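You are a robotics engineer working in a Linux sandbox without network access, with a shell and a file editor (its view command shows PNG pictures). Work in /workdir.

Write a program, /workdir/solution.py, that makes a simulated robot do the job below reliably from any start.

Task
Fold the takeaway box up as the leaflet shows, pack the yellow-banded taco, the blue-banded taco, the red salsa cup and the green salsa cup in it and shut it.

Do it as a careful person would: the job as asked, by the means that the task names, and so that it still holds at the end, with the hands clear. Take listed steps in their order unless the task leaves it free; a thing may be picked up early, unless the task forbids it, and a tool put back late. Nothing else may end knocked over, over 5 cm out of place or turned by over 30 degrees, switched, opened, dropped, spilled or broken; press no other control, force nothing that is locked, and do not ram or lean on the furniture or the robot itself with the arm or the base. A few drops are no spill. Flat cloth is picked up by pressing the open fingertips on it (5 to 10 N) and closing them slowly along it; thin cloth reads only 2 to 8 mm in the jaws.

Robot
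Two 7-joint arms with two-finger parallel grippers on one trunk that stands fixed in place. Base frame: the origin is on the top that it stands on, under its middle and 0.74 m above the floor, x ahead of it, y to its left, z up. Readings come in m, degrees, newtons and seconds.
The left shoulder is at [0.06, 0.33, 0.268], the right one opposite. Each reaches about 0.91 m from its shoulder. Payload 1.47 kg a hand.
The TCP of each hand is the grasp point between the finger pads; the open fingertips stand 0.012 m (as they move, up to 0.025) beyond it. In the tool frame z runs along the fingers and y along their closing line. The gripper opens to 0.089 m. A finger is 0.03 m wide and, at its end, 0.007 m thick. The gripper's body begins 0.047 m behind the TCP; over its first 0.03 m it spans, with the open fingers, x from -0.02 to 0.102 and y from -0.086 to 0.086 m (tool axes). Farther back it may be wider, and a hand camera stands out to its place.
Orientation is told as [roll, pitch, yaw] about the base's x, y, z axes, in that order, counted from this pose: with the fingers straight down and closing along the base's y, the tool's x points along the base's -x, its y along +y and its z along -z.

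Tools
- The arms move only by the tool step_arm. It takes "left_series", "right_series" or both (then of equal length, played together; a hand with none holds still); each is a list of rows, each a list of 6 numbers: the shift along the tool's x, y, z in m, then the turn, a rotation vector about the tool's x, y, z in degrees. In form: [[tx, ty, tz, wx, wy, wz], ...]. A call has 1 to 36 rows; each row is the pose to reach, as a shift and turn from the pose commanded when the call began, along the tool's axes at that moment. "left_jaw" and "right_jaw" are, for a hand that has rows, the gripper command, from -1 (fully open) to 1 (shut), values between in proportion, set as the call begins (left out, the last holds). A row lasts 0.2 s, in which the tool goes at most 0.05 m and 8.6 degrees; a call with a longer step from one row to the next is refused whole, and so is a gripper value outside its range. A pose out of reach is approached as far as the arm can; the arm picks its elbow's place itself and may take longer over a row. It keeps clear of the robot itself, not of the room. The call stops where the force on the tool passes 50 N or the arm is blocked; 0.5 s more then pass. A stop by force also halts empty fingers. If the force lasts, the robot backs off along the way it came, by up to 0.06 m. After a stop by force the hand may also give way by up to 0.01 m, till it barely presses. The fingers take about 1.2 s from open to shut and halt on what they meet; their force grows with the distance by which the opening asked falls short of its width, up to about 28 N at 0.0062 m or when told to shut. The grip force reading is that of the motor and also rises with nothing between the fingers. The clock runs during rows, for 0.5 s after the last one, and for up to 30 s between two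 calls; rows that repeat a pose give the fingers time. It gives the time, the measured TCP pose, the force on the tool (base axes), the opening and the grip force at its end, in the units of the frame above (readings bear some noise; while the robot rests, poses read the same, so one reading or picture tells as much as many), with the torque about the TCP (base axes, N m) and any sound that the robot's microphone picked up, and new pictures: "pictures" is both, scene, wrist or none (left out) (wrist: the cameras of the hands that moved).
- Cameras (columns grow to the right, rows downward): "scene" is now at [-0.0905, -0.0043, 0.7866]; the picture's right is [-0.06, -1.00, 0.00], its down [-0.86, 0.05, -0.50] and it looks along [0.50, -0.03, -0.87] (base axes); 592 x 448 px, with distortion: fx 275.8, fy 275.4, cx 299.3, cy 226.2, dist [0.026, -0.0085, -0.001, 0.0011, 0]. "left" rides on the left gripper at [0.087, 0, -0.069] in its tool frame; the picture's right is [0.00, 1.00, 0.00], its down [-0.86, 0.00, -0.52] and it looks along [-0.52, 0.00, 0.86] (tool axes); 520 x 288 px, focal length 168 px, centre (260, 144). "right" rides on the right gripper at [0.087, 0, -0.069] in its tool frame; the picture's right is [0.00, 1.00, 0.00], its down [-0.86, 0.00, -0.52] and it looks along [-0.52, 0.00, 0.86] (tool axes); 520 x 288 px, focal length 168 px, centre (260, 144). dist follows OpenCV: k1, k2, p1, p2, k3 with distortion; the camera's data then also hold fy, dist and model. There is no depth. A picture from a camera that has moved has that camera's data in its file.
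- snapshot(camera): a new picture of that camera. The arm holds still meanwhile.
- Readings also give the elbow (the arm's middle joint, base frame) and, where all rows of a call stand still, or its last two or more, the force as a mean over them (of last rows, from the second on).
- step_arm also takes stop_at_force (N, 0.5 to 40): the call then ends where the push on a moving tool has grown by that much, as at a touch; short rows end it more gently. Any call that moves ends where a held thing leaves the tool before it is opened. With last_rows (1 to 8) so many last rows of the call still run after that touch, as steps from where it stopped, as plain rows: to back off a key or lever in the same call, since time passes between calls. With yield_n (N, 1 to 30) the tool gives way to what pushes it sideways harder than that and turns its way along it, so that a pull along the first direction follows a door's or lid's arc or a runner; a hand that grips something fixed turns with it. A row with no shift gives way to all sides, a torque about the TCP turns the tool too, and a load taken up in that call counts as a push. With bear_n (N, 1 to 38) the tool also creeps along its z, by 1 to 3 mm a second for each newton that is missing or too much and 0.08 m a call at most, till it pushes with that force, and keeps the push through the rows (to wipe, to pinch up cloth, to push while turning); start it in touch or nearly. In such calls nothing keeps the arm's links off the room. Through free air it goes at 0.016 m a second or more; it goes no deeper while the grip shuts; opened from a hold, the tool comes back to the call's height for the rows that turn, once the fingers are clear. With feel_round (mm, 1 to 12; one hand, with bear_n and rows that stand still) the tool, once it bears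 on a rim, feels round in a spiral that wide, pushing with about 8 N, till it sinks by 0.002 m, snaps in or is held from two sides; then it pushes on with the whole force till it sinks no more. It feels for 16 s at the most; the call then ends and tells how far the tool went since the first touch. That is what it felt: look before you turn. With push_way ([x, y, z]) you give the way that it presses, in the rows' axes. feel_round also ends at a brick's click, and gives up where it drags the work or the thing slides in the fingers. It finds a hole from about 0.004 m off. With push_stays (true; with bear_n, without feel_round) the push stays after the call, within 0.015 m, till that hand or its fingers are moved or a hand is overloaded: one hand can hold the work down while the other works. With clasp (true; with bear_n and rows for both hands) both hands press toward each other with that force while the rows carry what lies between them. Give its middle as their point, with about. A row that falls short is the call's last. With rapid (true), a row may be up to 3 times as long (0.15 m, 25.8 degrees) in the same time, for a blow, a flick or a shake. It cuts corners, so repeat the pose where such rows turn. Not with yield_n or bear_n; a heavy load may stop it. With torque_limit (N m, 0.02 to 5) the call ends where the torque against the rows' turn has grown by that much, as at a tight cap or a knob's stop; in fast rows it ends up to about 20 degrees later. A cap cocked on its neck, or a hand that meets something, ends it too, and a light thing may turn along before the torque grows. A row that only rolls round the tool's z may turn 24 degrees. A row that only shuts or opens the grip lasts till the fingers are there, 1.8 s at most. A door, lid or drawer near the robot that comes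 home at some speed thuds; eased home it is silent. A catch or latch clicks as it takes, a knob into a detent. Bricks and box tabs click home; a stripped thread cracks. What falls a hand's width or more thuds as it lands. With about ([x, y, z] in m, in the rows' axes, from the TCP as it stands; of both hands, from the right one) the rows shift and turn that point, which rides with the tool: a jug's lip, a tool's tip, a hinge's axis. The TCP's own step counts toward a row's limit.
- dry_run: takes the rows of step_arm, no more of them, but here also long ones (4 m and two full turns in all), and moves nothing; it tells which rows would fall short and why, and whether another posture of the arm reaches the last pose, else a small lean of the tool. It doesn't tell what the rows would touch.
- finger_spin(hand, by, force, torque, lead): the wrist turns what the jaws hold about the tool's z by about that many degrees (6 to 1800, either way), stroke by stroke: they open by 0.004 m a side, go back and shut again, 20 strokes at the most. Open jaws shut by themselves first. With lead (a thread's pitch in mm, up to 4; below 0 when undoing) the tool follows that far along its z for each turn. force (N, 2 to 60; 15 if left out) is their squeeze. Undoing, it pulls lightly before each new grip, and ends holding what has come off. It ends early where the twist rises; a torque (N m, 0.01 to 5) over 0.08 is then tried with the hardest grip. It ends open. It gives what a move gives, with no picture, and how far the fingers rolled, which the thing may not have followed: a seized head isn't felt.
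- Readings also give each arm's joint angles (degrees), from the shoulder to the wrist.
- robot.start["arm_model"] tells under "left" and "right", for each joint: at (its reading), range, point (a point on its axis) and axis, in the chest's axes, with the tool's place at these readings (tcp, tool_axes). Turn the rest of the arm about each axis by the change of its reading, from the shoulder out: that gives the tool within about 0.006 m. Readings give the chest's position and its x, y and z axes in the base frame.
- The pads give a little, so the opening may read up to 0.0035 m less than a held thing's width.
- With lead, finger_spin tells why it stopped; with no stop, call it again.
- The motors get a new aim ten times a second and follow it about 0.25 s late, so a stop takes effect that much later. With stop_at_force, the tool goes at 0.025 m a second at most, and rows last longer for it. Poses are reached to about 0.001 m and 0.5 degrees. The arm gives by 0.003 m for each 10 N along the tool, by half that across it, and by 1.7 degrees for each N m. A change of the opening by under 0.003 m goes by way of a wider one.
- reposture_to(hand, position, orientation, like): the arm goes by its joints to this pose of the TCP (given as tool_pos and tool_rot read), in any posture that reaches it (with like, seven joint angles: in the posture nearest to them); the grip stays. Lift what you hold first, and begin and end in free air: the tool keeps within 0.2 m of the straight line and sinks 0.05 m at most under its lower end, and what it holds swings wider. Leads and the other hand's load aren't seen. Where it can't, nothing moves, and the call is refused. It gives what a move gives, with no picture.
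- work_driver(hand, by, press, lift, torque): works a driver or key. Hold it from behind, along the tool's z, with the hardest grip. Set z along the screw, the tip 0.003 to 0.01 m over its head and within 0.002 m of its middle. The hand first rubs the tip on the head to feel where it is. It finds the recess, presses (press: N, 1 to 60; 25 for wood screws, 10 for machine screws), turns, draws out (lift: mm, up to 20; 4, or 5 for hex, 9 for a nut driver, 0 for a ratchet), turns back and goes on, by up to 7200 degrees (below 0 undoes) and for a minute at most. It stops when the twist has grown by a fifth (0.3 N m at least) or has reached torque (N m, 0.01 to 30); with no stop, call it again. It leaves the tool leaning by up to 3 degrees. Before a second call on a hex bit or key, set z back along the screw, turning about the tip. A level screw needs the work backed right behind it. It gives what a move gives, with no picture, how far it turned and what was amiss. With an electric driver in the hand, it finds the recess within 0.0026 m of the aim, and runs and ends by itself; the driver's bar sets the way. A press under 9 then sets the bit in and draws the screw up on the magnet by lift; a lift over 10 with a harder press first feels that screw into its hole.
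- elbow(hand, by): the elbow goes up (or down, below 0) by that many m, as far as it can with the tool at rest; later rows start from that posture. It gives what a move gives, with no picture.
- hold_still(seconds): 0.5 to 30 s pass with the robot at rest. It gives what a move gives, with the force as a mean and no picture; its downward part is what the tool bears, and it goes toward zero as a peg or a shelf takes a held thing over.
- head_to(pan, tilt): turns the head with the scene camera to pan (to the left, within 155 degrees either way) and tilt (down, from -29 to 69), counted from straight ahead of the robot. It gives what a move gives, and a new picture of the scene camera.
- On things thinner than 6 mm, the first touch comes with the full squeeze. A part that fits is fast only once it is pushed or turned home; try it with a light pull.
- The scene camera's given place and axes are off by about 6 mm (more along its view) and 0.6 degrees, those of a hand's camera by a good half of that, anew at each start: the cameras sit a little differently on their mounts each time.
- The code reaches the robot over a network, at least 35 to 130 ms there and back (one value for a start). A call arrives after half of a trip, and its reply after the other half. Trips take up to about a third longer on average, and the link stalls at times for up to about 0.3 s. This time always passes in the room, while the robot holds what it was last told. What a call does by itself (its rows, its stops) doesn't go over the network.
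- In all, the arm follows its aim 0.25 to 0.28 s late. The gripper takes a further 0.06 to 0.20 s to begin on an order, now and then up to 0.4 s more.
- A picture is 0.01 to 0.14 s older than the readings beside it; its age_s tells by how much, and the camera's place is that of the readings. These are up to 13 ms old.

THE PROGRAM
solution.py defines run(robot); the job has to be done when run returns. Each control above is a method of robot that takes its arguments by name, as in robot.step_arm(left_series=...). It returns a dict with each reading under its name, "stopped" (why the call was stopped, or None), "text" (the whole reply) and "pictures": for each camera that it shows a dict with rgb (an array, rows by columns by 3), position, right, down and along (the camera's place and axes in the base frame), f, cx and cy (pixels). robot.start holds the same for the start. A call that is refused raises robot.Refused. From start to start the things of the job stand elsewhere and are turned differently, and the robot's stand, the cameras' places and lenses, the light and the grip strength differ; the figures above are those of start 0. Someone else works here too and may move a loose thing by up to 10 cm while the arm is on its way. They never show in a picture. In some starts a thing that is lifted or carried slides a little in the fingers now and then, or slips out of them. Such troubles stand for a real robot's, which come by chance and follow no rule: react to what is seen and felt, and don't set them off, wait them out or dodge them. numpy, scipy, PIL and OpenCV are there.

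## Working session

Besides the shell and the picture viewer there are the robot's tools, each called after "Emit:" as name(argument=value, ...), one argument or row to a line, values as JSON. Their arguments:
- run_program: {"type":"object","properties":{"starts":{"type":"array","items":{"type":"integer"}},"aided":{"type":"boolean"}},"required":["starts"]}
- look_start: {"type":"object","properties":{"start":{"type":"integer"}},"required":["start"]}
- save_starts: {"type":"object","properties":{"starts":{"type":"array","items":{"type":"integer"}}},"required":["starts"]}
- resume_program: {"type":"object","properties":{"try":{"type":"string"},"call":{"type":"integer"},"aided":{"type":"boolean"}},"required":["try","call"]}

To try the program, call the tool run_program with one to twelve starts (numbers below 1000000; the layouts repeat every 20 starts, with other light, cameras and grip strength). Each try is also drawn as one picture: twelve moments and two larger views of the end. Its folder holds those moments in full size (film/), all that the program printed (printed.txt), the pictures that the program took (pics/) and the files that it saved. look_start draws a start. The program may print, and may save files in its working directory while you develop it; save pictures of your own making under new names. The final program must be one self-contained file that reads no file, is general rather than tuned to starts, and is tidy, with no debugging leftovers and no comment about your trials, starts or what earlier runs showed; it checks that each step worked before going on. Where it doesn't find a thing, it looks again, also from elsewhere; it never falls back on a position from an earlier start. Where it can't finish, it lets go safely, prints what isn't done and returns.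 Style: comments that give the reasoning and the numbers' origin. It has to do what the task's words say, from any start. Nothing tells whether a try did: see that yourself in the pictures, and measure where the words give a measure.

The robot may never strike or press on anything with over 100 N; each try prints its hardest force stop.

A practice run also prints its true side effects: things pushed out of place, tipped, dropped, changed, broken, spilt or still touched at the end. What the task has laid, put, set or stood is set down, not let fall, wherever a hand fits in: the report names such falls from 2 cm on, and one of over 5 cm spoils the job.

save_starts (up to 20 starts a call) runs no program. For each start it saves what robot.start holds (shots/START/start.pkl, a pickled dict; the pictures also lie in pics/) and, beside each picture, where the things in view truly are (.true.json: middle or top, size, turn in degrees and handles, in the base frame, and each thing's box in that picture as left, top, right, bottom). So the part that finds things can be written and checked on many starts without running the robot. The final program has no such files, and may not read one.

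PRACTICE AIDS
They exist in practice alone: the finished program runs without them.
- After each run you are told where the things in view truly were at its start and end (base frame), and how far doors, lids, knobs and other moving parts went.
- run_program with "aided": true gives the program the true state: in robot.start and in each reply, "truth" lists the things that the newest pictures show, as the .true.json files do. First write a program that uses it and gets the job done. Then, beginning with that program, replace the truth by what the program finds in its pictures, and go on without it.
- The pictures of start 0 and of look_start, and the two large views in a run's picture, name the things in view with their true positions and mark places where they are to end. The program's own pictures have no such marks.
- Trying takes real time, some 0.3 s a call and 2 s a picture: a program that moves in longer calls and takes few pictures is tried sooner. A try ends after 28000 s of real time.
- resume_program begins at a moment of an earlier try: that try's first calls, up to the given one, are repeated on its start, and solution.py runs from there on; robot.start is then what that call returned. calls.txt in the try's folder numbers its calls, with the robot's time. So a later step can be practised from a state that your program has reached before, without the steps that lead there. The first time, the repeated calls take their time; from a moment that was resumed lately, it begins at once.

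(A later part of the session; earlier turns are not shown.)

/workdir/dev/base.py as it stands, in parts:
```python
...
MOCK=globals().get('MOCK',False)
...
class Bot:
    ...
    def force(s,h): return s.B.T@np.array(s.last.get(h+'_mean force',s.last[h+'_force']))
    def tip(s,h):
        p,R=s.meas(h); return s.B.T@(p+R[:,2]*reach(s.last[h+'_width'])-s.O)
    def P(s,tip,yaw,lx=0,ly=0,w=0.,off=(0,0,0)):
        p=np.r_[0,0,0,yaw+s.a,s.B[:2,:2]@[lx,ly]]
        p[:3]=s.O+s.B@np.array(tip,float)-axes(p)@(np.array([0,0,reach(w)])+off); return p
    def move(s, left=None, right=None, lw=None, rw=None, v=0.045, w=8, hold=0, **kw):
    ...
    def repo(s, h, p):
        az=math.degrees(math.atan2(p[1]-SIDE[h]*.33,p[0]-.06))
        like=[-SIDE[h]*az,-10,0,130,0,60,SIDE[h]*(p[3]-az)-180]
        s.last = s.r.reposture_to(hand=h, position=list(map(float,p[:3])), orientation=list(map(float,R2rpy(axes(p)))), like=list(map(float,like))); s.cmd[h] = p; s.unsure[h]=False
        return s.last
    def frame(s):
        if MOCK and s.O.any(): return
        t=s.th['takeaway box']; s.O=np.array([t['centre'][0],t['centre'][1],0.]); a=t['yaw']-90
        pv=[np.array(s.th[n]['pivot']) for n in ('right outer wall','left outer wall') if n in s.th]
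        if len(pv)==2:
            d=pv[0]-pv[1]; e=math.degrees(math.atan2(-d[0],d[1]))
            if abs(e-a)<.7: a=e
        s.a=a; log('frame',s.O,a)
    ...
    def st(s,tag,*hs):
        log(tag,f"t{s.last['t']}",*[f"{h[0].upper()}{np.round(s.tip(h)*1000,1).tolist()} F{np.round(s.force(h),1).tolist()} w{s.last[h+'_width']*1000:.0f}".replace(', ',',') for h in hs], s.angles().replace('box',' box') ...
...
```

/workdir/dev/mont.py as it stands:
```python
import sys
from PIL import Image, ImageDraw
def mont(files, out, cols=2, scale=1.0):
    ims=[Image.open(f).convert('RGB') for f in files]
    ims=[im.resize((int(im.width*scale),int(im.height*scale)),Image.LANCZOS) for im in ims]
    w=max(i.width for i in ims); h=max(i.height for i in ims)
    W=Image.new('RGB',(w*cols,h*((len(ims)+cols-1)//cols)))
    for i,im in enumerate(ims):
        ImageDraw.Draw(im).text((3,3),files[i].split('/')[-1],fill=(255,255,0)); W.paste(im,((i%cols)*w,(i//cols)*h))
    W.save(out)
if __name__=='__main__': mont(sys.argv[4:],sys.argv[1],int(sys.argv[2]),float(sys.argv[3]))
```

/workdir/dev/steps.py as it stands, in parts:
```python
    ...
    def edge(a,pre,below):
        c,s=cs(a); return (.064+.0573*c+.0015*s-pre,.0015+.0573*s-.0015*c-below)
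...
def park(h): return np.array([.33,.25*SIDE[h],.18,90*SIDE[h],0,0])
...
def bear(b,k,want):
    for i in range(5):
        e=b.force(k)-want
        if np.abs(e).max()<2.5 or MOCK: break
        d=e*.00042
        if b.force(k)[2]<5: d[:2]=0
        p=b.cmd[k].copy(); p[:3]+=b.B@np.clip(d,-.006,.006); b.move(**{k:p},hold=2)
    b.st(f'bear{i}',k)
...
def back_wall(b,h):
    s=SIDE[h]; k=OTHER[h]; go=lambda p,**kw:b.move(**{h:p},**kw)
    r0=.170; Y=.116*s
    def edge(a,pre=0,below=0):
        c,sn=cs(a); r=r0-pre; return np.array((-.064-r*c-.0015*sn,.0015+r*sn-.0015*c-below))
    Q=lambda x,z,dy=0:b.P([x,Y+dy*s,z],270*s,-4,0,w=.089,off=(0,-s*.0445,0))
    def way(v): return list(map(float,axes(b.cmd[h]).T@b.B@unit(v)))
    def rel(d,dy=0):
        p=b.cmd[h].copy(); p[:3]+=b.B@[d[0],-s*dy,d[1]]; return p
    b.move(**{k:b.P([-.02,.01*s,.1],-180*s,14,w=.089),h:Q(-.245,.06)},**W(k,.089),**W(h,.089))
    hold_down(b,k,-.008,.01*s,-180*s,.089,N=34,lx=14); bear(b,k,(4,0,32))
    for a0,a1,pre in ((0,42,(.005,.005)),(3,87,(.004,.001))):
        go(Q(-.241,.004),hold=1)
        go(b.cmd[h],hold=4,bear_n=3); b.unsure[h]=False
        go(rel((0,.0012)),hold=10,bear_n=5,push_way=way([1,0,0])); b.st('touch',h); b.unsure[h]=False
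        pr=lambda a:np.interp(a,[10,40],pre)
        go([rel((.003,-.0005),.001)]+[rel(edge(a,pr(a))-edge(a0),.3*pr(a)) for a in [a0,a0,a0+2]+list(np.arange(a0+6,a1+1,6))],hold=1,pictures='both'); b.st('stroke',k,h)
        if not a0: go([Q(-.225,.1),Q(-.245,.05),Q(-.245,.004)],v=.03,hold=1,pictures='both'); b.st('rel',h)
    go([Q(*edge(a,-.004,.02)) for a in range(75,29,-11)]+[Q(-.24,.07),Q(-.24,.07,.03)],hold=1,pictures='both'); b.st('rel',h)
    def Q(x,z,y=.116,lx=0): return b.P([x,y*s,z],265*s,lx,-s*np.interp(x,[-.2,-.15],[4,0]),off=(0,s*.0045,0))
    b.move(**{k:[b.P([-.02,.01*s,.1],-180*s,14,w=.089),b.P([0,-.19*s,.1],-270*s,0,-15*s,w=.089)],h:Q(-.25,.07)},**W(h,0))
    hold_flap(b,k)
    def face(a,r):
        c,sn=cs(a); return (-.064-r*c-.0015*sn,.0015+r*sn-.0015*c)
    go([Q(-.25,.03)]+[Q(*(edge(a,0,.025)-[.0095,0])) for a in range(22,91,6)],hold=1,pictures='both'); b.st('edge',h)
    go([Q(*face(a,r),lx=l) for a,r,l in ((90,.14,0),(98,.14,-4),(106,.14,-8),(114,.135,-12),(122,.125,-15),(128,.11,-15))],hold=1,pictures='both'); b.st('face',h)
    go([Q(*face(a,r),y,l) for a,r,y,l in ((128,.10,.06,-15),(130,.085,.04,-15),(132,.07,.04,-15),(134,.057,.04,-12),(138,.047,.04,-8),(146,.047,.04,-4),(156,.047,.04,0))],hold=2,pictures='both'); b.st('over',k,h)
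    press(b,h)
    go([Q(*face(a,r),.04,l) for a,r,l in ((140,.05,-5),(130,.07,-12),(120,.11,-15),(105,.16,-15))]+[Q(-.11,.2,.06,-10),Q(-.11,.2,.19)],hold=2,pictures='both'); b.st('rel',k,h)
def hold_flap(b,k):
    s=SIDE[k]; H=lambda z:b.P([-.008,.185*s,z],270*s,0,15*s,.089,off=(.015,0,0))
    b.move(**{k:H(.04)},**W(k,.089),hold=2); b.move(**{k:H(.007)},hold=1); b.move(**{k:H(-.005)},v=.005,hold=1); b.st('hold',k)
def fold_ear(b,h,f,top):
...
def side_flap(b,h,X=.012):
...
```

```bash
cd /workdir; D=$(ls -d runs/* | tail -1); cat $D/log.txt | sed 's/,0.002,/,/'; python dev/mont.py /tmp/m.png 3 1.0 $(ls $D/pics/*right.png | tail -6)
```

```text
ear t142.4 R[-41.8,-76.9,23.0] F[-0.3,0.2,0.1] w0 BW=15 L=16 FE+=-35 OW+=-1 TF=1 box=[(0.454,0.247,0.009,167.0,16)]
rel t145.2 R[-4.9,-160.7,84.6] F[-0.4,-0.7,-0.7] w0 BW=15 FW=94 L=16 OW+=-1 TF=1 box=[(0.454,0.247,0.009,168.0,16)]
ear t151.2 R[44.6,-74.2,21.1] F[0.4,0.1,-0.1] w0 BW=15 LW-=1 L=16 OW+=-1 TF=1 box=[(0.454,0.247,0.009,168.0,16)]
rel t153.6 R[0.3,-160.1,88.1] F[-0.1,0.0,1.0] w0 BW=15 FW=94 L=16 OW+=-1 TF=1 box=[(0.453,0.247,0.009,168.0,16)]
look t154.4 BW=15 FW=94 L=16 FE+=-35 OW+=-1 box=[(0.454,0.247,0.009,167.0,16)]
   !! ['heard: thud, thud']
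hold t160.1 R[-8.2,-169.5,3.1] F[-3.4,-0.0,11.8] w89 
ear t166.3 L[-28.1,70.7,45.1] F[-0.2,-0.1,-0.0] w0  box=[(0.699,0.142,-0.68,15.0,178)]
rel t169.1 L[9.9,155.2,106.4] F[-0.9,0.1,-0.4] w0  box=[(0.699,0.142,-0.68,15.0,178)]
ear t176.0 L[58.6,67.3,48.1] F[0.1,-0.2,-0.1] w0  box=[(0.699,0.142,-0.68,15.0,178)]
rel t178.4 L[13.3,155.6,111.8] F[-0.1,-0.7,-0.3] w0  box=[(0.699,0.142,-0.68,15.0,178)]
look t179.3  box=[(0.699,0.142,-0.68,15.0,178)]
look t180.7  box=[(0.699,0.142,-0.68,15.0,178)]
bear4 t192.8 L[1.0,38.2,4.1] F[-3.3,1.3,17.5] w0 
under t194.8 R[59.5,-206.0,-24.7] F[-0.4,-0.2,0.0] w0  box=[(0.699,0.142,-0.68,15.0,178)]
up t198.2 L[1.0,38.2,4.1] F[-3.5,0.8,16.9] w0 R[12.1,-107.2,106.8] F[0.7,-0.1,-0.8] w0  box=[(0.699,0.142,-0.68,15.0,178)]
open t199.4 R[11.1,-119.3,103.0] F[0.2,0.1,-0.4] w40 
over t202.0 L[1.0,38.2,4.1] F[-3.0,1.8,16.9] w0 R[11.4,-78.4,63.7] F[0.0,0.6,-0.9] w40  box=[(0.699,0.142,-0.68,15.0,178)]
down t203.8 L[1.0,38.2,4.1] F[-2.8,1.0,16.4] w0 R[11.8,-80.6,15.7] F[-0.1,0.7,-0.3] w40  box=[(0.699,0.142,-0.68,15.0,178)]
pinch t206.0 L[1.1,38.2,4.1] F[-2.9,1.5,17.5] w0 R[11.4,-94.8,17.2] F[0.2,-0.1,-0.0] w0  box=[(0.699,0.142,-0.68,15.0,178)]
rel t209.4 L[1.1,38.2,4.1] F[-4.0,1.7,17.7] w0 R[11.3,-129.7,150.3] F[-0.4,0.1,-0.3] w30  box=[(0.699,0.142,-0.68,15.0,178)]
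end t212.4  box=[(0.699,0.142,-0.68,15.0,178)]
```

View /tmp/m.png

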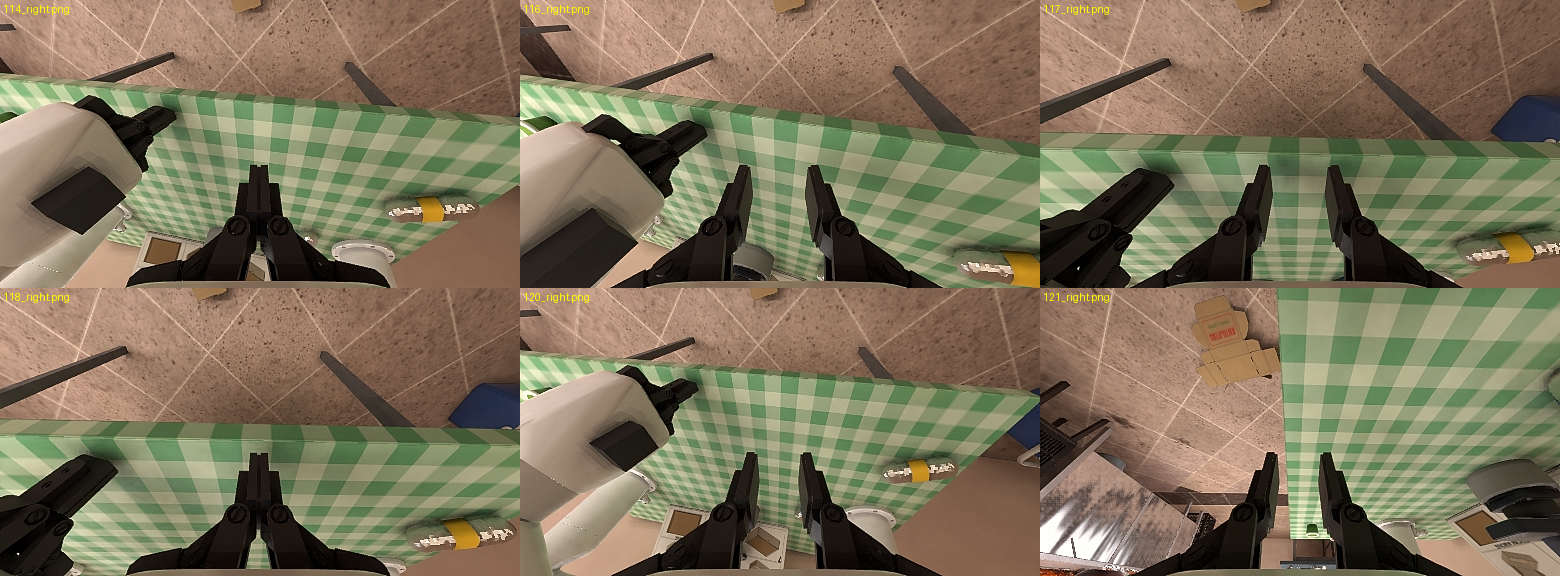

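```bash
cd /workdir; paste <(sed -n 26,58p runs/036_start9/calls.txt) <(sed -n 26,58p runs/037_start9/calls.txt) | cut -c1-200; cat runs/037_start9/printed.txt | head
```

```text
26 62.5 s step_arm	26 62.5 s step_arm
27 63.7 s step_arm	27 63.7 s step_arm
28 67.1 s step_arm	28 67.1 s step_arm
29 70.5 s step_arm	29 70.5 s step_arm
30 71.7 s step_arm	30 71.6 s step_arm
31 73.0 s step_arm	31 73.0 s step_arm
32 74.2 s step_arm	32 74.2 s step_arm
33 75.4 s step_arm	33 75.4 s step_arm
34 76.6 s step_arm	34 76.6 s step_arm
35 77.8 s step_arm	35 77.7 s step_arm
36 79.0 s step_arm	36 78.9 s step_arm
37 80.4 s step_arm	37 80.3 s step_arm
38 82.0 s step_arm	38 81.9 s step_arm
39 84.8 s step_arm	39 84.7 s step_arm
40 87.8 s step_arm	40 87.7 s step_arm
41 89.8 s step_arm	41 89.7 s step_arm
42 90.8 s step_arm	42 90.7 s step_arm
43 92.4 s step_arm	43 92.3 s step_arm
44 95.2 s step_arm	44 95.1 s step_arm
45 99.6 s step_arm	45 99.5 s step_arm
46 101.8 s step_arm	46 101.7 s step_arm
47 105.4 s step_arm	47 105.3 s step_arm
48 106.8 s step_arm	48 106.7 s step_arm
49 107.8 s step_arm	49 107.7 s step_arm
50 109.2 s step_arm	50 109.1 s step_arm
51 112.6 s step_arm	51 112.5 s step_arm
52 114.6 s step_arm	52 114.5 s step_arm
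53 117.2 s step_arm	53 117.1 s step_arm
54 129.8 s hold_still	54 129.7 s hold_still
55 130.6 s step_arm	55 130.4 s step_arm
56 133.8 s step_arm	56 133.7 s step_arm
57 135.2 s step_arm	57 135.1 s step_arm
58 136.4 s step_arm	58 136.4 s step_arm
```

```bash
cd /workdir; python - <<'E'
s=open('dev/steps.py').read()
i=s.index("    for a0,a1,pre in"); j=s.index("    go([Q(*edge(a,-.004,.02))")
s=s[:i]+'''    for attempt in range(6):
        a0=4 if attempt else 0
        go(Q(-.242,.004),hold=1)
        go(b.cmd[h],hold=4,bear_n=4); b.unsure[h]=False
        go(rel((0,.0012)),hold=10,bear_n=5,push_way=way([1,0,0])); b.st('touch',h); b.unsure[h]=False
        pr=lambda a:np.interp(a,[25,45,75],(.0055,.003,.001) if attempt else (.006,.006,.006))
        path=lambda A:[rel(edge(a,pr(a))-edge(a0),.3*pr(a)) for a in A]
        first=[rel((.003,-.0005),.001)]+path([a0,a0,a0+2]+list(np.arange(a0+6,47,6))); then=path(range(52,89,6))
        go(first,hold=3,pictures='both'); b.st('stroke',k,h)
        if b.last['stopped']: bear(b,k,(4,0,30))
        elif attempt and (b.force(h)[0]<-1.5 or MOCK):
            go(then,hold=3,pictures='both'); b.st('on',k,h)
            if b.force(h)[0]<-.8 or MOCK: break
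        p=b.tip(h); go([Q(p[0]-.06,p[2]-.007),Q(-.245,.06),Q(-.245,.01)],v=.03,pictures='both'); b.st('rel',h)
'''+s[j:]
s=s.replace("270*s,-4,0,w=.089,off=(0,-s*.0445,0))","270*s,-8,-3*s,w=.089,off=(0,-s*.0445,0))")
s=s.replace("bear(b,k,(4,0,32))","bear(b,k,(4,0,30))")
open('dev/steps.py','w').write(s)
E
cat > dev/e1.py <<'E'
def run(robot):
    b=Bot(robot); b.O=np.array([.379,-.001,0]); b.a=0
    if MOCK: b.repo('left',park('left')); b.repo('right',b.P([.065,-.035,.15],-90))
    b.move(right=b.P([-.1,-.15,.15],-200))
    back_wall(b,'right')
    b.move(right=b.P([0,-.2,.12],-270,0,-10),pictures='both'); b.st('look')
    b.frame()
    for h in ('right','left'):
        s=SIDE[h]
        fold_ear(b,h,-1,155)
        fold_ear(b,h,1,160)
        b.move(**{h:b.P([0,.2*s,.1],270*s,0,15*s)},pictures='both'); b.st('look')
        if h=='right':
            b.move(left=b.P([0,.2,.1],270,0,15)); hold_flap(b,'right')
    b.move(right=b.P([0,-.2,.1],-270,0,-15),pictures='both'); b.st('look')
    b.frame()
    side_flap(b,'right')
    b.move(left=b.P([0,.1,.15],270,0,15),right=b.P([0,-.17,.1],-270,0,-15),pictures='both'); b.st('end')
E
cat dev/base.py dev/steps.py dev/e1.py > solution.py; python dev/mock.py 9 solution.py
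```

```text
9 calls 59 time 140 back_wall/jl=5
```

Emit:
resume_program(
  try="035_start9",
  call=27,
  aided=true,
)

```text
start 9: the program ran to its end; ended at 247 s after 81 calls; force stops 1, the hardest at 54 N; side effects: none; picture: runs/038_start9/film.png
truly, at the start (base frame, m): takeaway box middle [0.252, 0.03, 0.002], turned 53.0 degrees; yellow-banded taco middle [0.269, -0.341, 0.014], turned 116.0 degrees; takeaway box inside top [0.248, 0.032, 0.003], turned 53.0 degrees; blue-banded taco middle [0.076, -0.187, 0.014], turned 151.0 degrees; red salsa cup middle [0.239, 0.415, 0.015], turned 137.0 degrees; green salsa cup middle [0.327, 0.348, 0.015], turned 154.0 degrees; takeaway box front wall middle [0.326, -0.026, 0.002], turned to 0.0 degrees (shut 90.0, open 0.0); takeaway box right front ear middle [0.399, 0.074, 0.002], turned to -0.0 degrees (shut 90.0, open 0.0); takeaway box right inner wall middle [0.367, 0.183, 0.002], turned to 0.0 degrees (shut 90.0, open 0.0); takeaway box left front ear middle [0.251, -0.124, 0.002], turned to -0.0 degrees (shut 90.0, open 0.0); takeaway box right wall top middle [0.348, 0.158, 0.002], turned to 0.0 degrees (shut 90.0, open 0.0); takeaway box right outer wall middle [0.328, 0.132, 0.002], turned to 0.0 degrees (shut 90.0, open 0.0); takeaway box right back ear middle [0.252, 0.184, 0.002], turned to 0.0 degrees (shut 90.0, open 0.0); takeaway box right lid wing middle [0.168, 0.228, 0.002], turned to 0.0 degrees (shut 90.0, open 0.0); takeaway box left outer wall middle [0.175, -0.072, 0.002], turned to 0.0 degrees (shut 90.0, open 0.0); takeaway box left wall top middle [0.156, -0.098, 0.002], turned to 0.0 degrees (shut 90.0, open 0.0)
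truly, at the end (base frame, m): takeaway box middle [0.312, -0.034, 0.002], turned 86.0 degrees; yellow-banded taco middle [0.269, -0.341, 0.014], turned 116.0 degrees; takeaway box inside top [0.308, -0.034, 0.003], turned 86.0 degrees; blue-banded taco middle [0.076, -0.187, 0.014], turned 151.0 degrees; red salsa cup middle [0.239, 0.415, 0.015], turned 137.0 degrees; green salsa cup middle [0.327, 0.348, 0.015], turned 154.0 degrees; takeaway box right lid wing middle [0.241, 0.079, 0.122], turned to 0.1 degrees (shut 90.0, open 0.0); takeaway box left inner wall middle [0.303, -0.159, 0.079], turned to 38.8 degrees (shut 90.0, open 0.0); takeaway box left wall top middle [0.303, -0.17, 0.05], turned to 24.3 degrees (shut 90.0, open 0.0); takeaway box left front ear middle [0.348, -0.134, 0.035], turned to 84.8 degrees (shut 90.0, open 0.0); takeaway box left outer wall middle [0.304, -0.151, 0.024], turned to 50.6 degrees (shut 90.0, open 0.0); takeaway box tuck flap middle [0.234, -0.029, 0.208], turned to 1.4 degrees (shut 90.0, open 0.0); takeaway box right back ear middle [0.274, 0.07, 0.036], turned to 76.9 degrees (shut 90.0, open 0.0); takeaway box lid middle [0.233, -0.029, 0.12], turned to 16.0 degrees (shut 90.0, open 0.0); takeaway box left back ear middle [0.261, -0.132, 0.036], turned to 77.4 degrees (shut 90.0, open 0.0); takeaway box left lid wing middle [0.226, -0.137, 0.122], turned to -0.1 degrees (shut 90.0, open 0.0)
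truly, parts that move: takeaway box front wall turns from 90 (shut) to 0 (open) degrees: 0 at the start, 0 to 90.6 on the way, 76.4 at the end; takeaway box right front ear turns from 90 (shut) to 0 (open) degrees: -0 at the start, -40.8 to -0 on the way, -28.9 at the end; takeaway box right inner wall turns from 90 (shut) to 0 (open) degrees: 0 at the start, -0.2 to 0.8 on the way, 0.4 at the end; takeaway box left front ear turns from 90 (shut) to 0 (open) degrees: -0 at the start, -36.3 to 162.2 on the way, 84.8 at the end; takeaway box right wall top turns from 90 (shut) to 0 (open) degrees: 0 at the start, -0.5 to 0 on the way, -0.5 at the end; takeaway box right outer wall turns from 90 (shut) to 0 (open) degrees: 0 at the start, -0.8 to 0.9 on the way, 0.3 at the end; takeaway box right back ear turns from 90 (shut) to 0 (open) degrees: 0 at the start, -43.2 to 148.3 on the way, 76.9 at the end; takeaway box right lid wing turns from 90 (shut) to 0 (open) degrees: 0 at the start, 0 to 0.1 on the way, 0.1 at the end
```

```bash
cd /workdir; D=$(ls -d runs/* | tail -1); cat $D/log.txt | sed 's/,0.002,/,/; s/FE.=-36//g'; python dev/mont.py /tmp/m.png 3 1.0 $(ls $D/pics/*right.png | tail -6)
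```

```text
hold t73.2 L[-20.2,-10.3,6.1] F[-7.2,6.1,20.9] w90 
bear4 t78.0 L[-20.3,-9.3,5.5] F[3.4,0.3,28.9] w90 
touch t83.9 R[-188.6,-114.7,9.5] F[-1.4,-0.7,2.2] w89 
stroke t87.3 L[-20.4,-9.2,5.4] F[3.3,0.9,29.6] w90 R[-141.0,-115.1,119.9] F[-0.1,-0.4,-0.0] w89 FW=91   box=[(0.38,-0.002,90.0,0)]
rel t89.1 R[-199.4,-116.3,15.0] F[0.1,0.9,0.0] w89 FW=91  box=[(0.38,-0.002,90.0,0)]
touch t94.5 R[-187.8,-116.2,9.7] F[-1.8,-0.5,3.1] w89 
stroke t97.9 L[-20.5,-9.2,5.4] F[2.8,1.1,29.4] w90 R[-135.2,-115.7,117.8] F[-0.1,0.1,0.2] w89 FW=91   box=[(0.38,-0.002,90.0,0)]
rel t99.7 R[-200.8,-115.8,15.4] F[0.3,0.2,0.5] w89 FW=91  box=[(0.38,-0.002,90.0,0)]
touch t105.1 R[-190.0,-115.9,8.7] F[-2.8,0.1,0.9] w89 
stroke t108.5 L[-19.8,-8.9,5.5] F[4.7,0.9,28.6] w90 R[-137.5,-115.3,118.0] F[0.4,-0.1,0.1] w89 FW=91   box=[(0.381,-0.001,91.0,0)]
rel t110.3 R[-199.5,-116.6,16.4] F[-0.6,0.6,-0.8] w89 FW=91  box=[(0.381,-0.001,91.0,0)]
touch t115.7 R[-188.3,-117.0,8.8] F[-2.6,0.3,0.1] w89 
stroke t119.0 L[-18.5,-8.3,5.5] F[5.7,1.6,27.4] w90 R[-135.2,-116.6,117.1] F[0.1,-0.6,0.6] w89 FW=91  LW-=1  box=[(0.382,-0.001,91.0,0)]
rel t120.8 R[-201.0,-114.4,15.0] F[0.2,0.3,0.5] w89 FW=91  LW-=1 L=8 box=[(0.382,-0.001,91.0,0)]
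touch t126.2 R[-184.8,-114.6,8.6] F[-1.2,0.1,0.1] w89 
stroke t129.6 L[-18.1,-8.2,5.4] F[6.6,1.8,27.5] w90 R[-129.9,-116.4,117.5] F[-2.2,0.4,0.2] w89 BW=21 FW=91  LW-=1 L=36 box=[(0.383,-0.001,92.0,0)]
on t132.2 L[-18.2,-8.2,5.4] F[6.5,1.4,27.1] w90 R[-20.8,-115.6,167.3] F[-1.3,-0.8,0.5] w89 BW=64 FW=91  LW-=2 L=36 box=[(0.383,-0.001,92.0,0)]
rel t134.7 R[-195.3,-146.1,75.5] F[0.1,0.2,-0.5] w89 BW=26 FW=91  LW-=1 L=16 box=[(0.383,-0.001,92.0,0)]
hold t142.0 L[-5.9,170.7,6.2] F[-7.2,1.6,22.9] w90 
edge t145.4 R[-84.4,-117.4,148.0] F[-1.4,0.7,-0.3] w0 LW-=4 L=30  IW+=1 box=[(0.373,-0.002,92.0,0)]
face t147.4 R[-2.1,-115.0,89.6] F[-0.9,0.0,1.5] w0  LW-=3 L=30  IW+=1 box=[(0.373,-0.002,92.0,0)]
over t150.1 L[-4.0,170.6,6.3] F[-3.0,1.4,20.9] w90 R[-24.3,-39.1,36.1] F[-11.6,-7.7,32.4] w0 BW=144 BE-=-13 LW-=1 L=18 BE+=-13  IW+=1 box=[(0.373,-0.002,92.0,0)]
press t150.1 R[-24.3,-39.1,36.1] F[-11.6,-7.7,32.4] w0 BW=144 BE-=-13 LW-=1 L=18 BE+=-13  IW+=1 box=[(0.373,-0.002,92.0,0)]
held t163.5 R[-21.2,-38.7,30.2] F[1.5,-1.6,12.6] w0 BW=152 BE-=-43 L=6 BE+=-43  IW+=1 box=[(0.373,-0.002,92.0,0)]
rel t166.7 L[-3.9,170.7,6.3] F[-2.8,1.9,20.9] w90 R[-115.1,-193.3,199.6] F[0.2,-0.8,0.2] w0 BW=94 FW=86 BE-=-22 L=16 BE+=-22  IW+=1 box=[(0.373,-0.002,92.0,0)]
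look t168.1 BE-=-22 BE+=-22  IW+=1 box=[(0.373,-0.002,92.0,0)]
frame [0.373, -0.002, 0.0] 1.7534
ear t174.1 R[-40.2,-77.2,22.7] F[0.6,0.1,0.3] w0 BW=82 BE-=149 WT-=1 BE+=-22  IW+=1 box=[(0.374,-0.002,92.0,0)]
rel t176.9 R[-1.5,-161.0,84.4] F[0.2,-0.7,-0.1] w0 BE-=77 WT-=1 BE+=-22  IW+=1 box=[(0.374,-0.002,92.0,0)]
ear t183.0 R[45.3,-74.0,20.7] F[-0.7,-0.5,0.7] w0 FW=79 BE-=77 FE-=162 WT-=1 BE+=-22  IW+=1 box=[(0.372,-0.002,91.0,0)]
rel t185.4 R[2.0,-161.4,88.2] F[0.4,-0.5,0.0] w0 BE-=77 FE-=85 WT-=1 BE+=-22  IW+=1 box=[(0.372,-0.002,91.0,0)]
look t186.3 BE-=77 WT-=1 BE+=-22  IW+=1 box=[(0.372,-0.002,91.0,0)]
hold t191.3 R[-6.2,-171.2,5.8] F[-9.5,-4.5,35.1] w89 
ear t197.3 L[-40.4,77.7,21.6] F[0.7,-0.0,0.5] w0 BW=82 BE-=77 FE-=85 IW-=1 WT-=-1 L=16 BE+=148 box=[(0.372,-0.001,91.0,0)]
rel t200.1 L[-2.1,161.4,85.1] F[0.5,-0.7,-0.9] w0 BE-=77 FE-=85 IW-=1 WT-=-1 BE+=77 box=[(0.372,-0.001,91.0,0)]
   !! ['stopped in row 11 (left hand): the force on the tool passed its limit at 54 N (the readings are from after the stop); the commanded pose is now the measured one']
ear t204.7 L[49.1,141.1,37.2] F[0.1,-0.0,0.4] w0 BE-=77 FE-=85 FE+=-27 OW+=1 box=[(0.339,-0.019,102.0,0)]
rel t207.3 L[0.7,160.7,87.3] F[0.2,-0.2,0.7] w0 BE-=77 FE-=85 FE+=-29 box=[(0.334,-0.019,103.0,0)]
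look t208.1 BE-=77 FE-=85 FE+=-29 box=[(0.334,-0.019,103.0,0)]
look t209.3 BE-=77 FE-=85 FE+=-29 box=[(0.334,-0.019,103.0,0)]
frame [0.334, -0.019, 0.0] 13.1906
bear4 t222.0 L[-14.4,44.0,6.4] F[0.3,0.7,20.3] w0 
under t224.0 R[60.3,-205.2,-27.0] F[0.9,-0.2,0.3] w0 BW=79 FW=90 IW-=1 OW-=3 WT-=1 L=16 BE+=77 FE+=-29 box=[(0.333,-0.02,104.0,0)]
   !! ['the left wrist leant on something, up to 12 N']
up t227.4 L[-18.8,40.9,7.5] F[-9.0,-6.6,19.5] w0 R[15.9,-111.4,104.7] F[8.3,-4.9,2.0] w0 BW=76 FW=89 FE-=90 IW-=5 OW-=90 L=18 BE+=77 FE+=-29 box=[(0.312,-0.031,0.003,89.0,1)]
   !! ['the left wrist leant on something, up to 10 N']
open t228.6 R[13.2,-121.7,99.4] F[7.3,-3.8,-0.6] w40 
   !! ['the left wrist leant on something, up to 6 N']
over t231.7 L[-17.4,42.9,6.4] F[-4.6,-1.8,19.3] w0 R[13.6,-79.8,62.8] F[2.3,-4.1,6.2] w42 BW=74 FW=88 FE-=108 IW-=41 OW-=91 WT-=49 BE+=77 FE+=-29 box=[(0.309,-0.031,87.0,0)]
   !! ['the left wrist leant on something, up to 15 N']
down t233.5 L[-15.5,41.7,6.5] F[-3.7,-7.4,16.1] w0 R[14.0,-78.8,23.8] F[2.1,0.5,9.5] w70 BW=74 FW=76 BE-=89 FE-=88 IW-=62 OW-=86 BE+=77 FE+=-25 box=[(0.311,-0.033,86.0,0)]
   !! ['the left wrist leant on something, up to 15 N']
pinch t235.7 L[-14.2,40.8,6.8] F[-1.4,-7.2,12.3] w0 R[12.4,-89.4,24.2] F[-1.7,7.6,8.0] w70 BW=74 FW=75 BE-=88 IW-=70 OW-=86 BE+=77 FE+=-22 box=[(0.312,-0.034,86.0,0)]
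   !! ['the left wrist leant on something, up to 16 N']
   !! ['the left wrist leant on something, up to 6 N', 'stopped in row 3 (right hand): the held thing left the tool; the commanded pose is now the measured one']
rel t244.1 L[-14.9,41.6,6.9] F[-0.9,0.1,2.4] w0 R[11.8,-107.7,65.9] F[1.6,-0.8,1.3] w30 BW=74 FW=76 FE-=85 IW-=63 OW-=71 BE+=77 FE+=-29 box=[(0.311,-0.035,0.001,86.0,0)]
end t247.1 BE-=77 FE-=85 IW-=39 OW-=51 WT-=24 L=16 BE+=77 TF=1 box=[(0.312,-0.034,86.0,0)]
```

View /tmp/m.png

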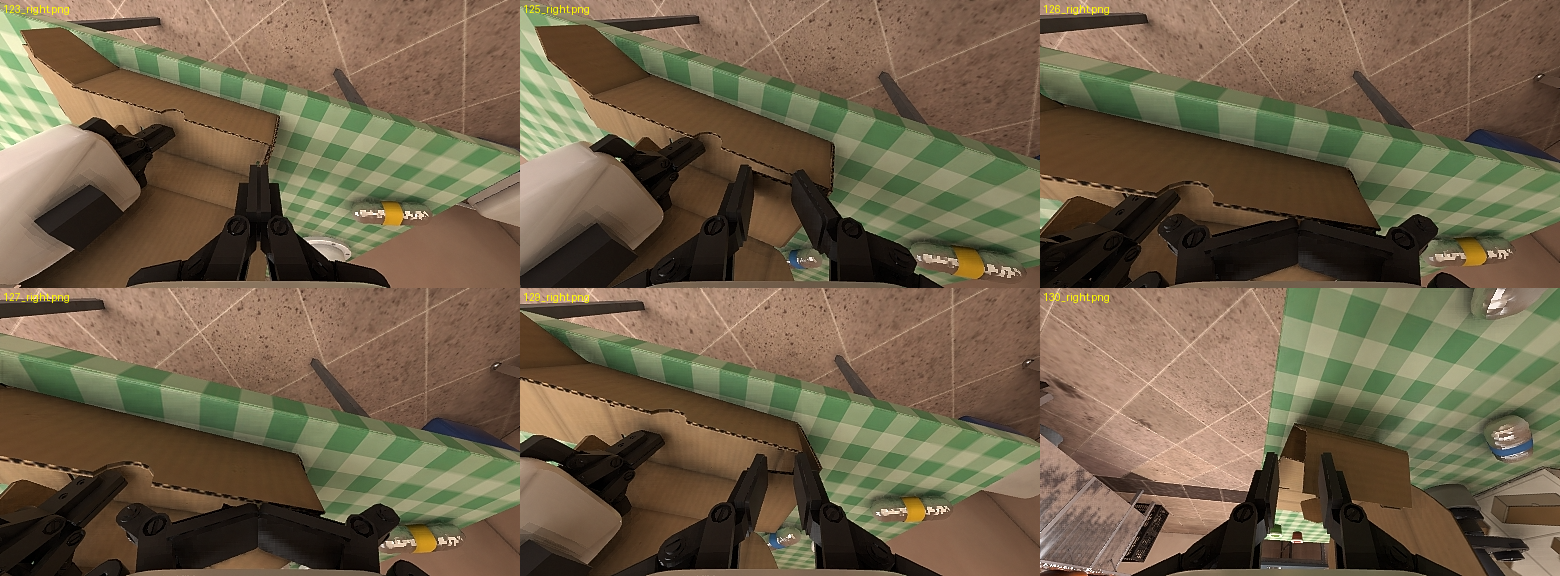

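```bash
cd /workdir; ls; ls dev; wc -l dev/*.py; cat dev/base.py
```

```text
dev
pics
runs
shots
solution.py
start0
base.py
e1.py
mock.py
mont.py
rect.py
steps.py
  120 dev/base.py
   18 dev/e1.py
   79 dev/mock.py
   11 dev/mont.py
   15 dev/rect.py
  120 dev/steps.py
  363 total
import numpy as np, cv2, math, pickle, json
from scipy.spatial.transform import Rotation as Rot
R0 = np.diag([-1., 1., -1.])
HANDS=('left','right'); SIDE={'left':1,'right':-1}; OTHER={'left':'right','right':'left'}
MOCK=globals().get('MOCK',False)
_log=open('log.txt','w')
def log(*a):
    print(*[np.round(x,4).tolist() if isinstance(x,np.ndarray) else (round(x,4) if isinstance(x,float) else x) for x in a],file=_log,flush=True)
def rpy2R(r): return Rot.from_euler('xyz', r, degrees=True).as_matrix() @ R0
def R2rpy(R): return Rot.from_matrix(R @ R0).as_euler('xyz', degrees=True)
def rot(ax,deg): return Rot.from_euler(ax,deg,degrees=True).as_matrix()
def unit(v):
    v = np.asarray(v, float); return v / np.linalg.norm(v)
def cs(a): return np.array([math.cos(math.radians(a)),math.sin(math.radians(a))])
def reach(w): return math.sqrt(.055**2-(w/2-.009)**2)-.030
def jaw_of(w): return float(np.clip(1-2*w/.089,-1,1))
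def axes(p): return Rot.from_rotvec([-p[5],p[4],0],degrees=True).as_matrix()@rpy2R([0,0,p[3]])
def W(h,w): return {h[0]+'w':w}
class Bot:
    def __init__(s, robot):
        s.r = robot; s.last = robot.start
        s.cmd = {h: s.pose(h) for h in HANDS}
        s.O=np.zeros(3); s.a=0.; s.th={}; s.unsure={h:True for h in HANDS}; s.note(robot.start)
    B=property(lambda s:rot('z',s.a))
    def meas(s, h): return np.array(s.last[h + '_tool_pos']), rpy2R(s.last[h + '_tool_rot'])
    def pose(s,h):
        p,R=s.meas(h); up=-R[:,2]; n=np.hypot(*up[:2]); lean=up[:2]/max(n,1e-9)*math.degrees(math.atan2(n,up[2]))
        F=axes([0,0,0,0,*lean]).T@R; yaw=-math.degrees(math.atan2(F[1,0],F[0,0]))
        az=math.degrees(math.atan2(p[1]-SIDE[h]*.33,p[0]-.06)); guess=az+SIDE[h]*(180+s.last[h+'_joint angles'][6])
        return np.r_[p,guess+(yaw-guess+180)%360-180,lean]
    def force(s,h): return s.B.T@np.array(s.last.get(h+'_mean force',s.last[h+'_force']))
    def tip(s,h):
        p,R=s.meas(h); return s.B.T@(p+R[:,2]*reach(s.last[h+'_width'])-s.O)
    def P(s,tip,yaw,lx=0,ly=0,w=0.,off=(0,0,0)):
        p=np.r_[0,0,0,yaw+s.a,s.B[:2,:2]@[lx,ly]]
        p[:3]=s.O+s.B@np.array(tip,float)-axes(p)@(np.array([0,0,reach(w)])+off); return p
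    def move(s, left=None, right=None, lw=None, rw=None, v=0.045, w=8, hold=0, **kw):
        paths={h:p for h,p in (('left',left),('right',right)) if p is not None}
        for h in paths:
            if s.unsure[h]:
                F=np.array(s.last[h+'_force']); p=s.pose(h); R=axes(p); free=np.linalg.norm(F)<2
                if not free: p[:3]-=R@(R.T@F*[.0004,.0004,.0003])
                s.cmd[h]=p; s.unsure[h]=not free
        paths={h:[s.cmd[h]]+(p if isinstance(p,list) else [p]) for h,p in paths.items()}
        m=max(len(p) for p in paths.values())
        for p in paths.values(): p+= [p[-1]]*(m-len(p))
        dense={h:[] for h in paths}
        for i in range(1,m):
            n=1
            for p in paths.values():
                d=p[i]-p[i-1]; n=max(n,math.ceil(np.linalg.norm(d[:3])/v-1e-6),math.ceil(np.linalg.norm(d[3:])/w-1e-6))
            for h,p in paths.items(): dense[h]+=[p[i-1]+(p[i]-p[i-1])*k/n for k in range(1,n+1)]
        for d in dense.values(): d+=[d[-1]]*hold
        N=len(next(iter(dense.values()))); pics=kw.pop('pictures',None)
        for i in range(0,N,36):
            a=dict(kw)
            for h,d in dense.items():
                p0=s.cmd[h]; Ra=axes(p0)
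                a[h+'_series']=[list(Ra.T@(p-p0)[:3])+list(Rot.from_matrix(Ra.T@axes(p)).as_rotvec(degrees=True)) for p in d[i:i+36]]
                ww=lw if h=='left' else rw
                if ww is not None: a[h+'_jaw']=jaw_of(ww)
            if pics and i+36>=N: a['pictures']=pics
            s.last=s.r.step_arm(**a)
            for h,d in dense.items(): s.cmd[h]=d[i:i+36][-1]
            extra=[l for l in s.last['text'].split('\n') if l and not l.startswith(('t:','left_','right_','chest','head','left joints','right joints','stops so far'))]
            if extra: log('   !!',extra)
            cut=s.last['stopped'] or 'out of reach' in s.last['text']
            if cut or 'bear_n' in kw or 'yield_n' in kw:
                for h in (HANDS if s.last['stopped'] else dense): s.cmd[h]=s.pose(h); s.unsure[h]=True
            if cut: break
        s.note(s.last)
        return s.last
    def note(s,r):
        for t in r.get('truth') or []: s.th[t['name'].replace('takeaway box ','')]=t
    def repo(s, h, p):
        az=math.degrees(math.atan2(p[1]-SIDE[h]*.33,p[0]-.06))
        like=[-SIDE[h]*az,-10,0,130,0,60,SIDE[h]*(p[3]-az)-180]
        s.last = s.r.reposture_to(hand=h, position=list(map(float,p[:3])), orientation=list(map(float,R2rpy(axes(p)))), like=list(map(float,like))); s.cmd[h] = p; s.unsure[h]=False
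        return s.last
    def frame(s):
        if MOCK and s.O.any(): return
        t=s.th['takeaway box']; s.O=np.array([t['centre'][0],t['centre'][1],0.]); a=t['yaw']-90
        pv=[np.array(s.th[n]['pivot']) for n in ('right outer wall','left outer wall') if n in s.th]
        if len(pv)==2:
            d=pv[0]-pv[1]; e=math.degrees(math.atan2(-d[0],d[1]))
            if abs(e-a)<.7: a=e
        s.a=a; log('frame',s.O,a)
    def angles(s,r=None):
        r=r or s.last
        def ab(n):
            n=n.split()[2:]; sd={'right':'+','left':'-'}.get(n[0],'')
            return ''.join(w[0] for w in n[bool(sd):]).upper()+sd
        o=[f"{ab(t['name'])}={t['now']:.0f}" for t in sorted(r.get('truth') or [],key=lambda t:t['name']) if 'now' in t and abs(t['now'])>.5]
        bx=[(*t['centre'],t['yaw'],t['tilt']) for t in r.get('truth') or [] if t['name']=='takeaway box']
        return ' '.join(o)+f' box={bx}'.replace(' ','')
    def st(s,tag,*hs):
        log(tag,f"t{s.last['t']}",*[f"{h[0].upper()}{np.round(s.tip(h)*1000,1).tolist()} F{np.round(s.force(h),1).tolist()} w{s.last[h+'_width']*1000:.0f}".replace(', ',',') for h in hs], s.angles().replace('box',' box') if s.last.get('pictures') else '')
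class Kin:
    def __init__(s, start, h):
        m=start['arm_model'][h]; C=np.array(start['chest axes']).T; c=np.array(start['chest position'])
        s.at=np.radians(m['at']); s.lo,s.hi=np.radians(m['range']).T
        s.pt=np.array(m['point'])@C.T+c; s.ax=np.array([unit(C@a) for a in m['axis']])
        s.tcp=C@m['tcp']+c; s.Rt=Rot.from_matrix(C@np.array(m['tool_axes']).T).as_matrix()
    def fk(s,q):
        R=np.eye(3); t=np.zeros(3); pts=[]; axs=[]
        steps=Rot.from_rotvec(s.ax*(q-s.at)[:,None]).as_matrix()
        for p,a,S in zip(s.pt,s.ax,steps):
            pts.append(R@p+t); axs.append(R@a); t=t+R@(p-S@p); R=R@S
        return R@s.tcp+t,R@s.Rt,np.array(pts),np.array(axs)
    def track(s,q,pose,pull=None,n=60):
        q=q.copy()
        for i in range(n):
            p,R,pts,axs=s.fk(q)
            e=np.r_[pose[0]-p,.3*Rot.from_matrix(pose[1]@R.T).as_rotvec()]
            J=np.vstack([np.cross(axs,p-pts).T,.3*axs.T]); Ji=J.T@np.linalg.inv(J@J.T+1e-5*np.eye(6))
            d=Ji@e
            if pull is not None: d=d+.5*(np.eye(7)-Ji@J)@(pull-q)*np.array([1,1,1,1,1,1,1])
            m=np.abs(d).max(); q+=d*min(1,.2/max(m,1e-9))
            if m<1e-4: break
        return q
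```

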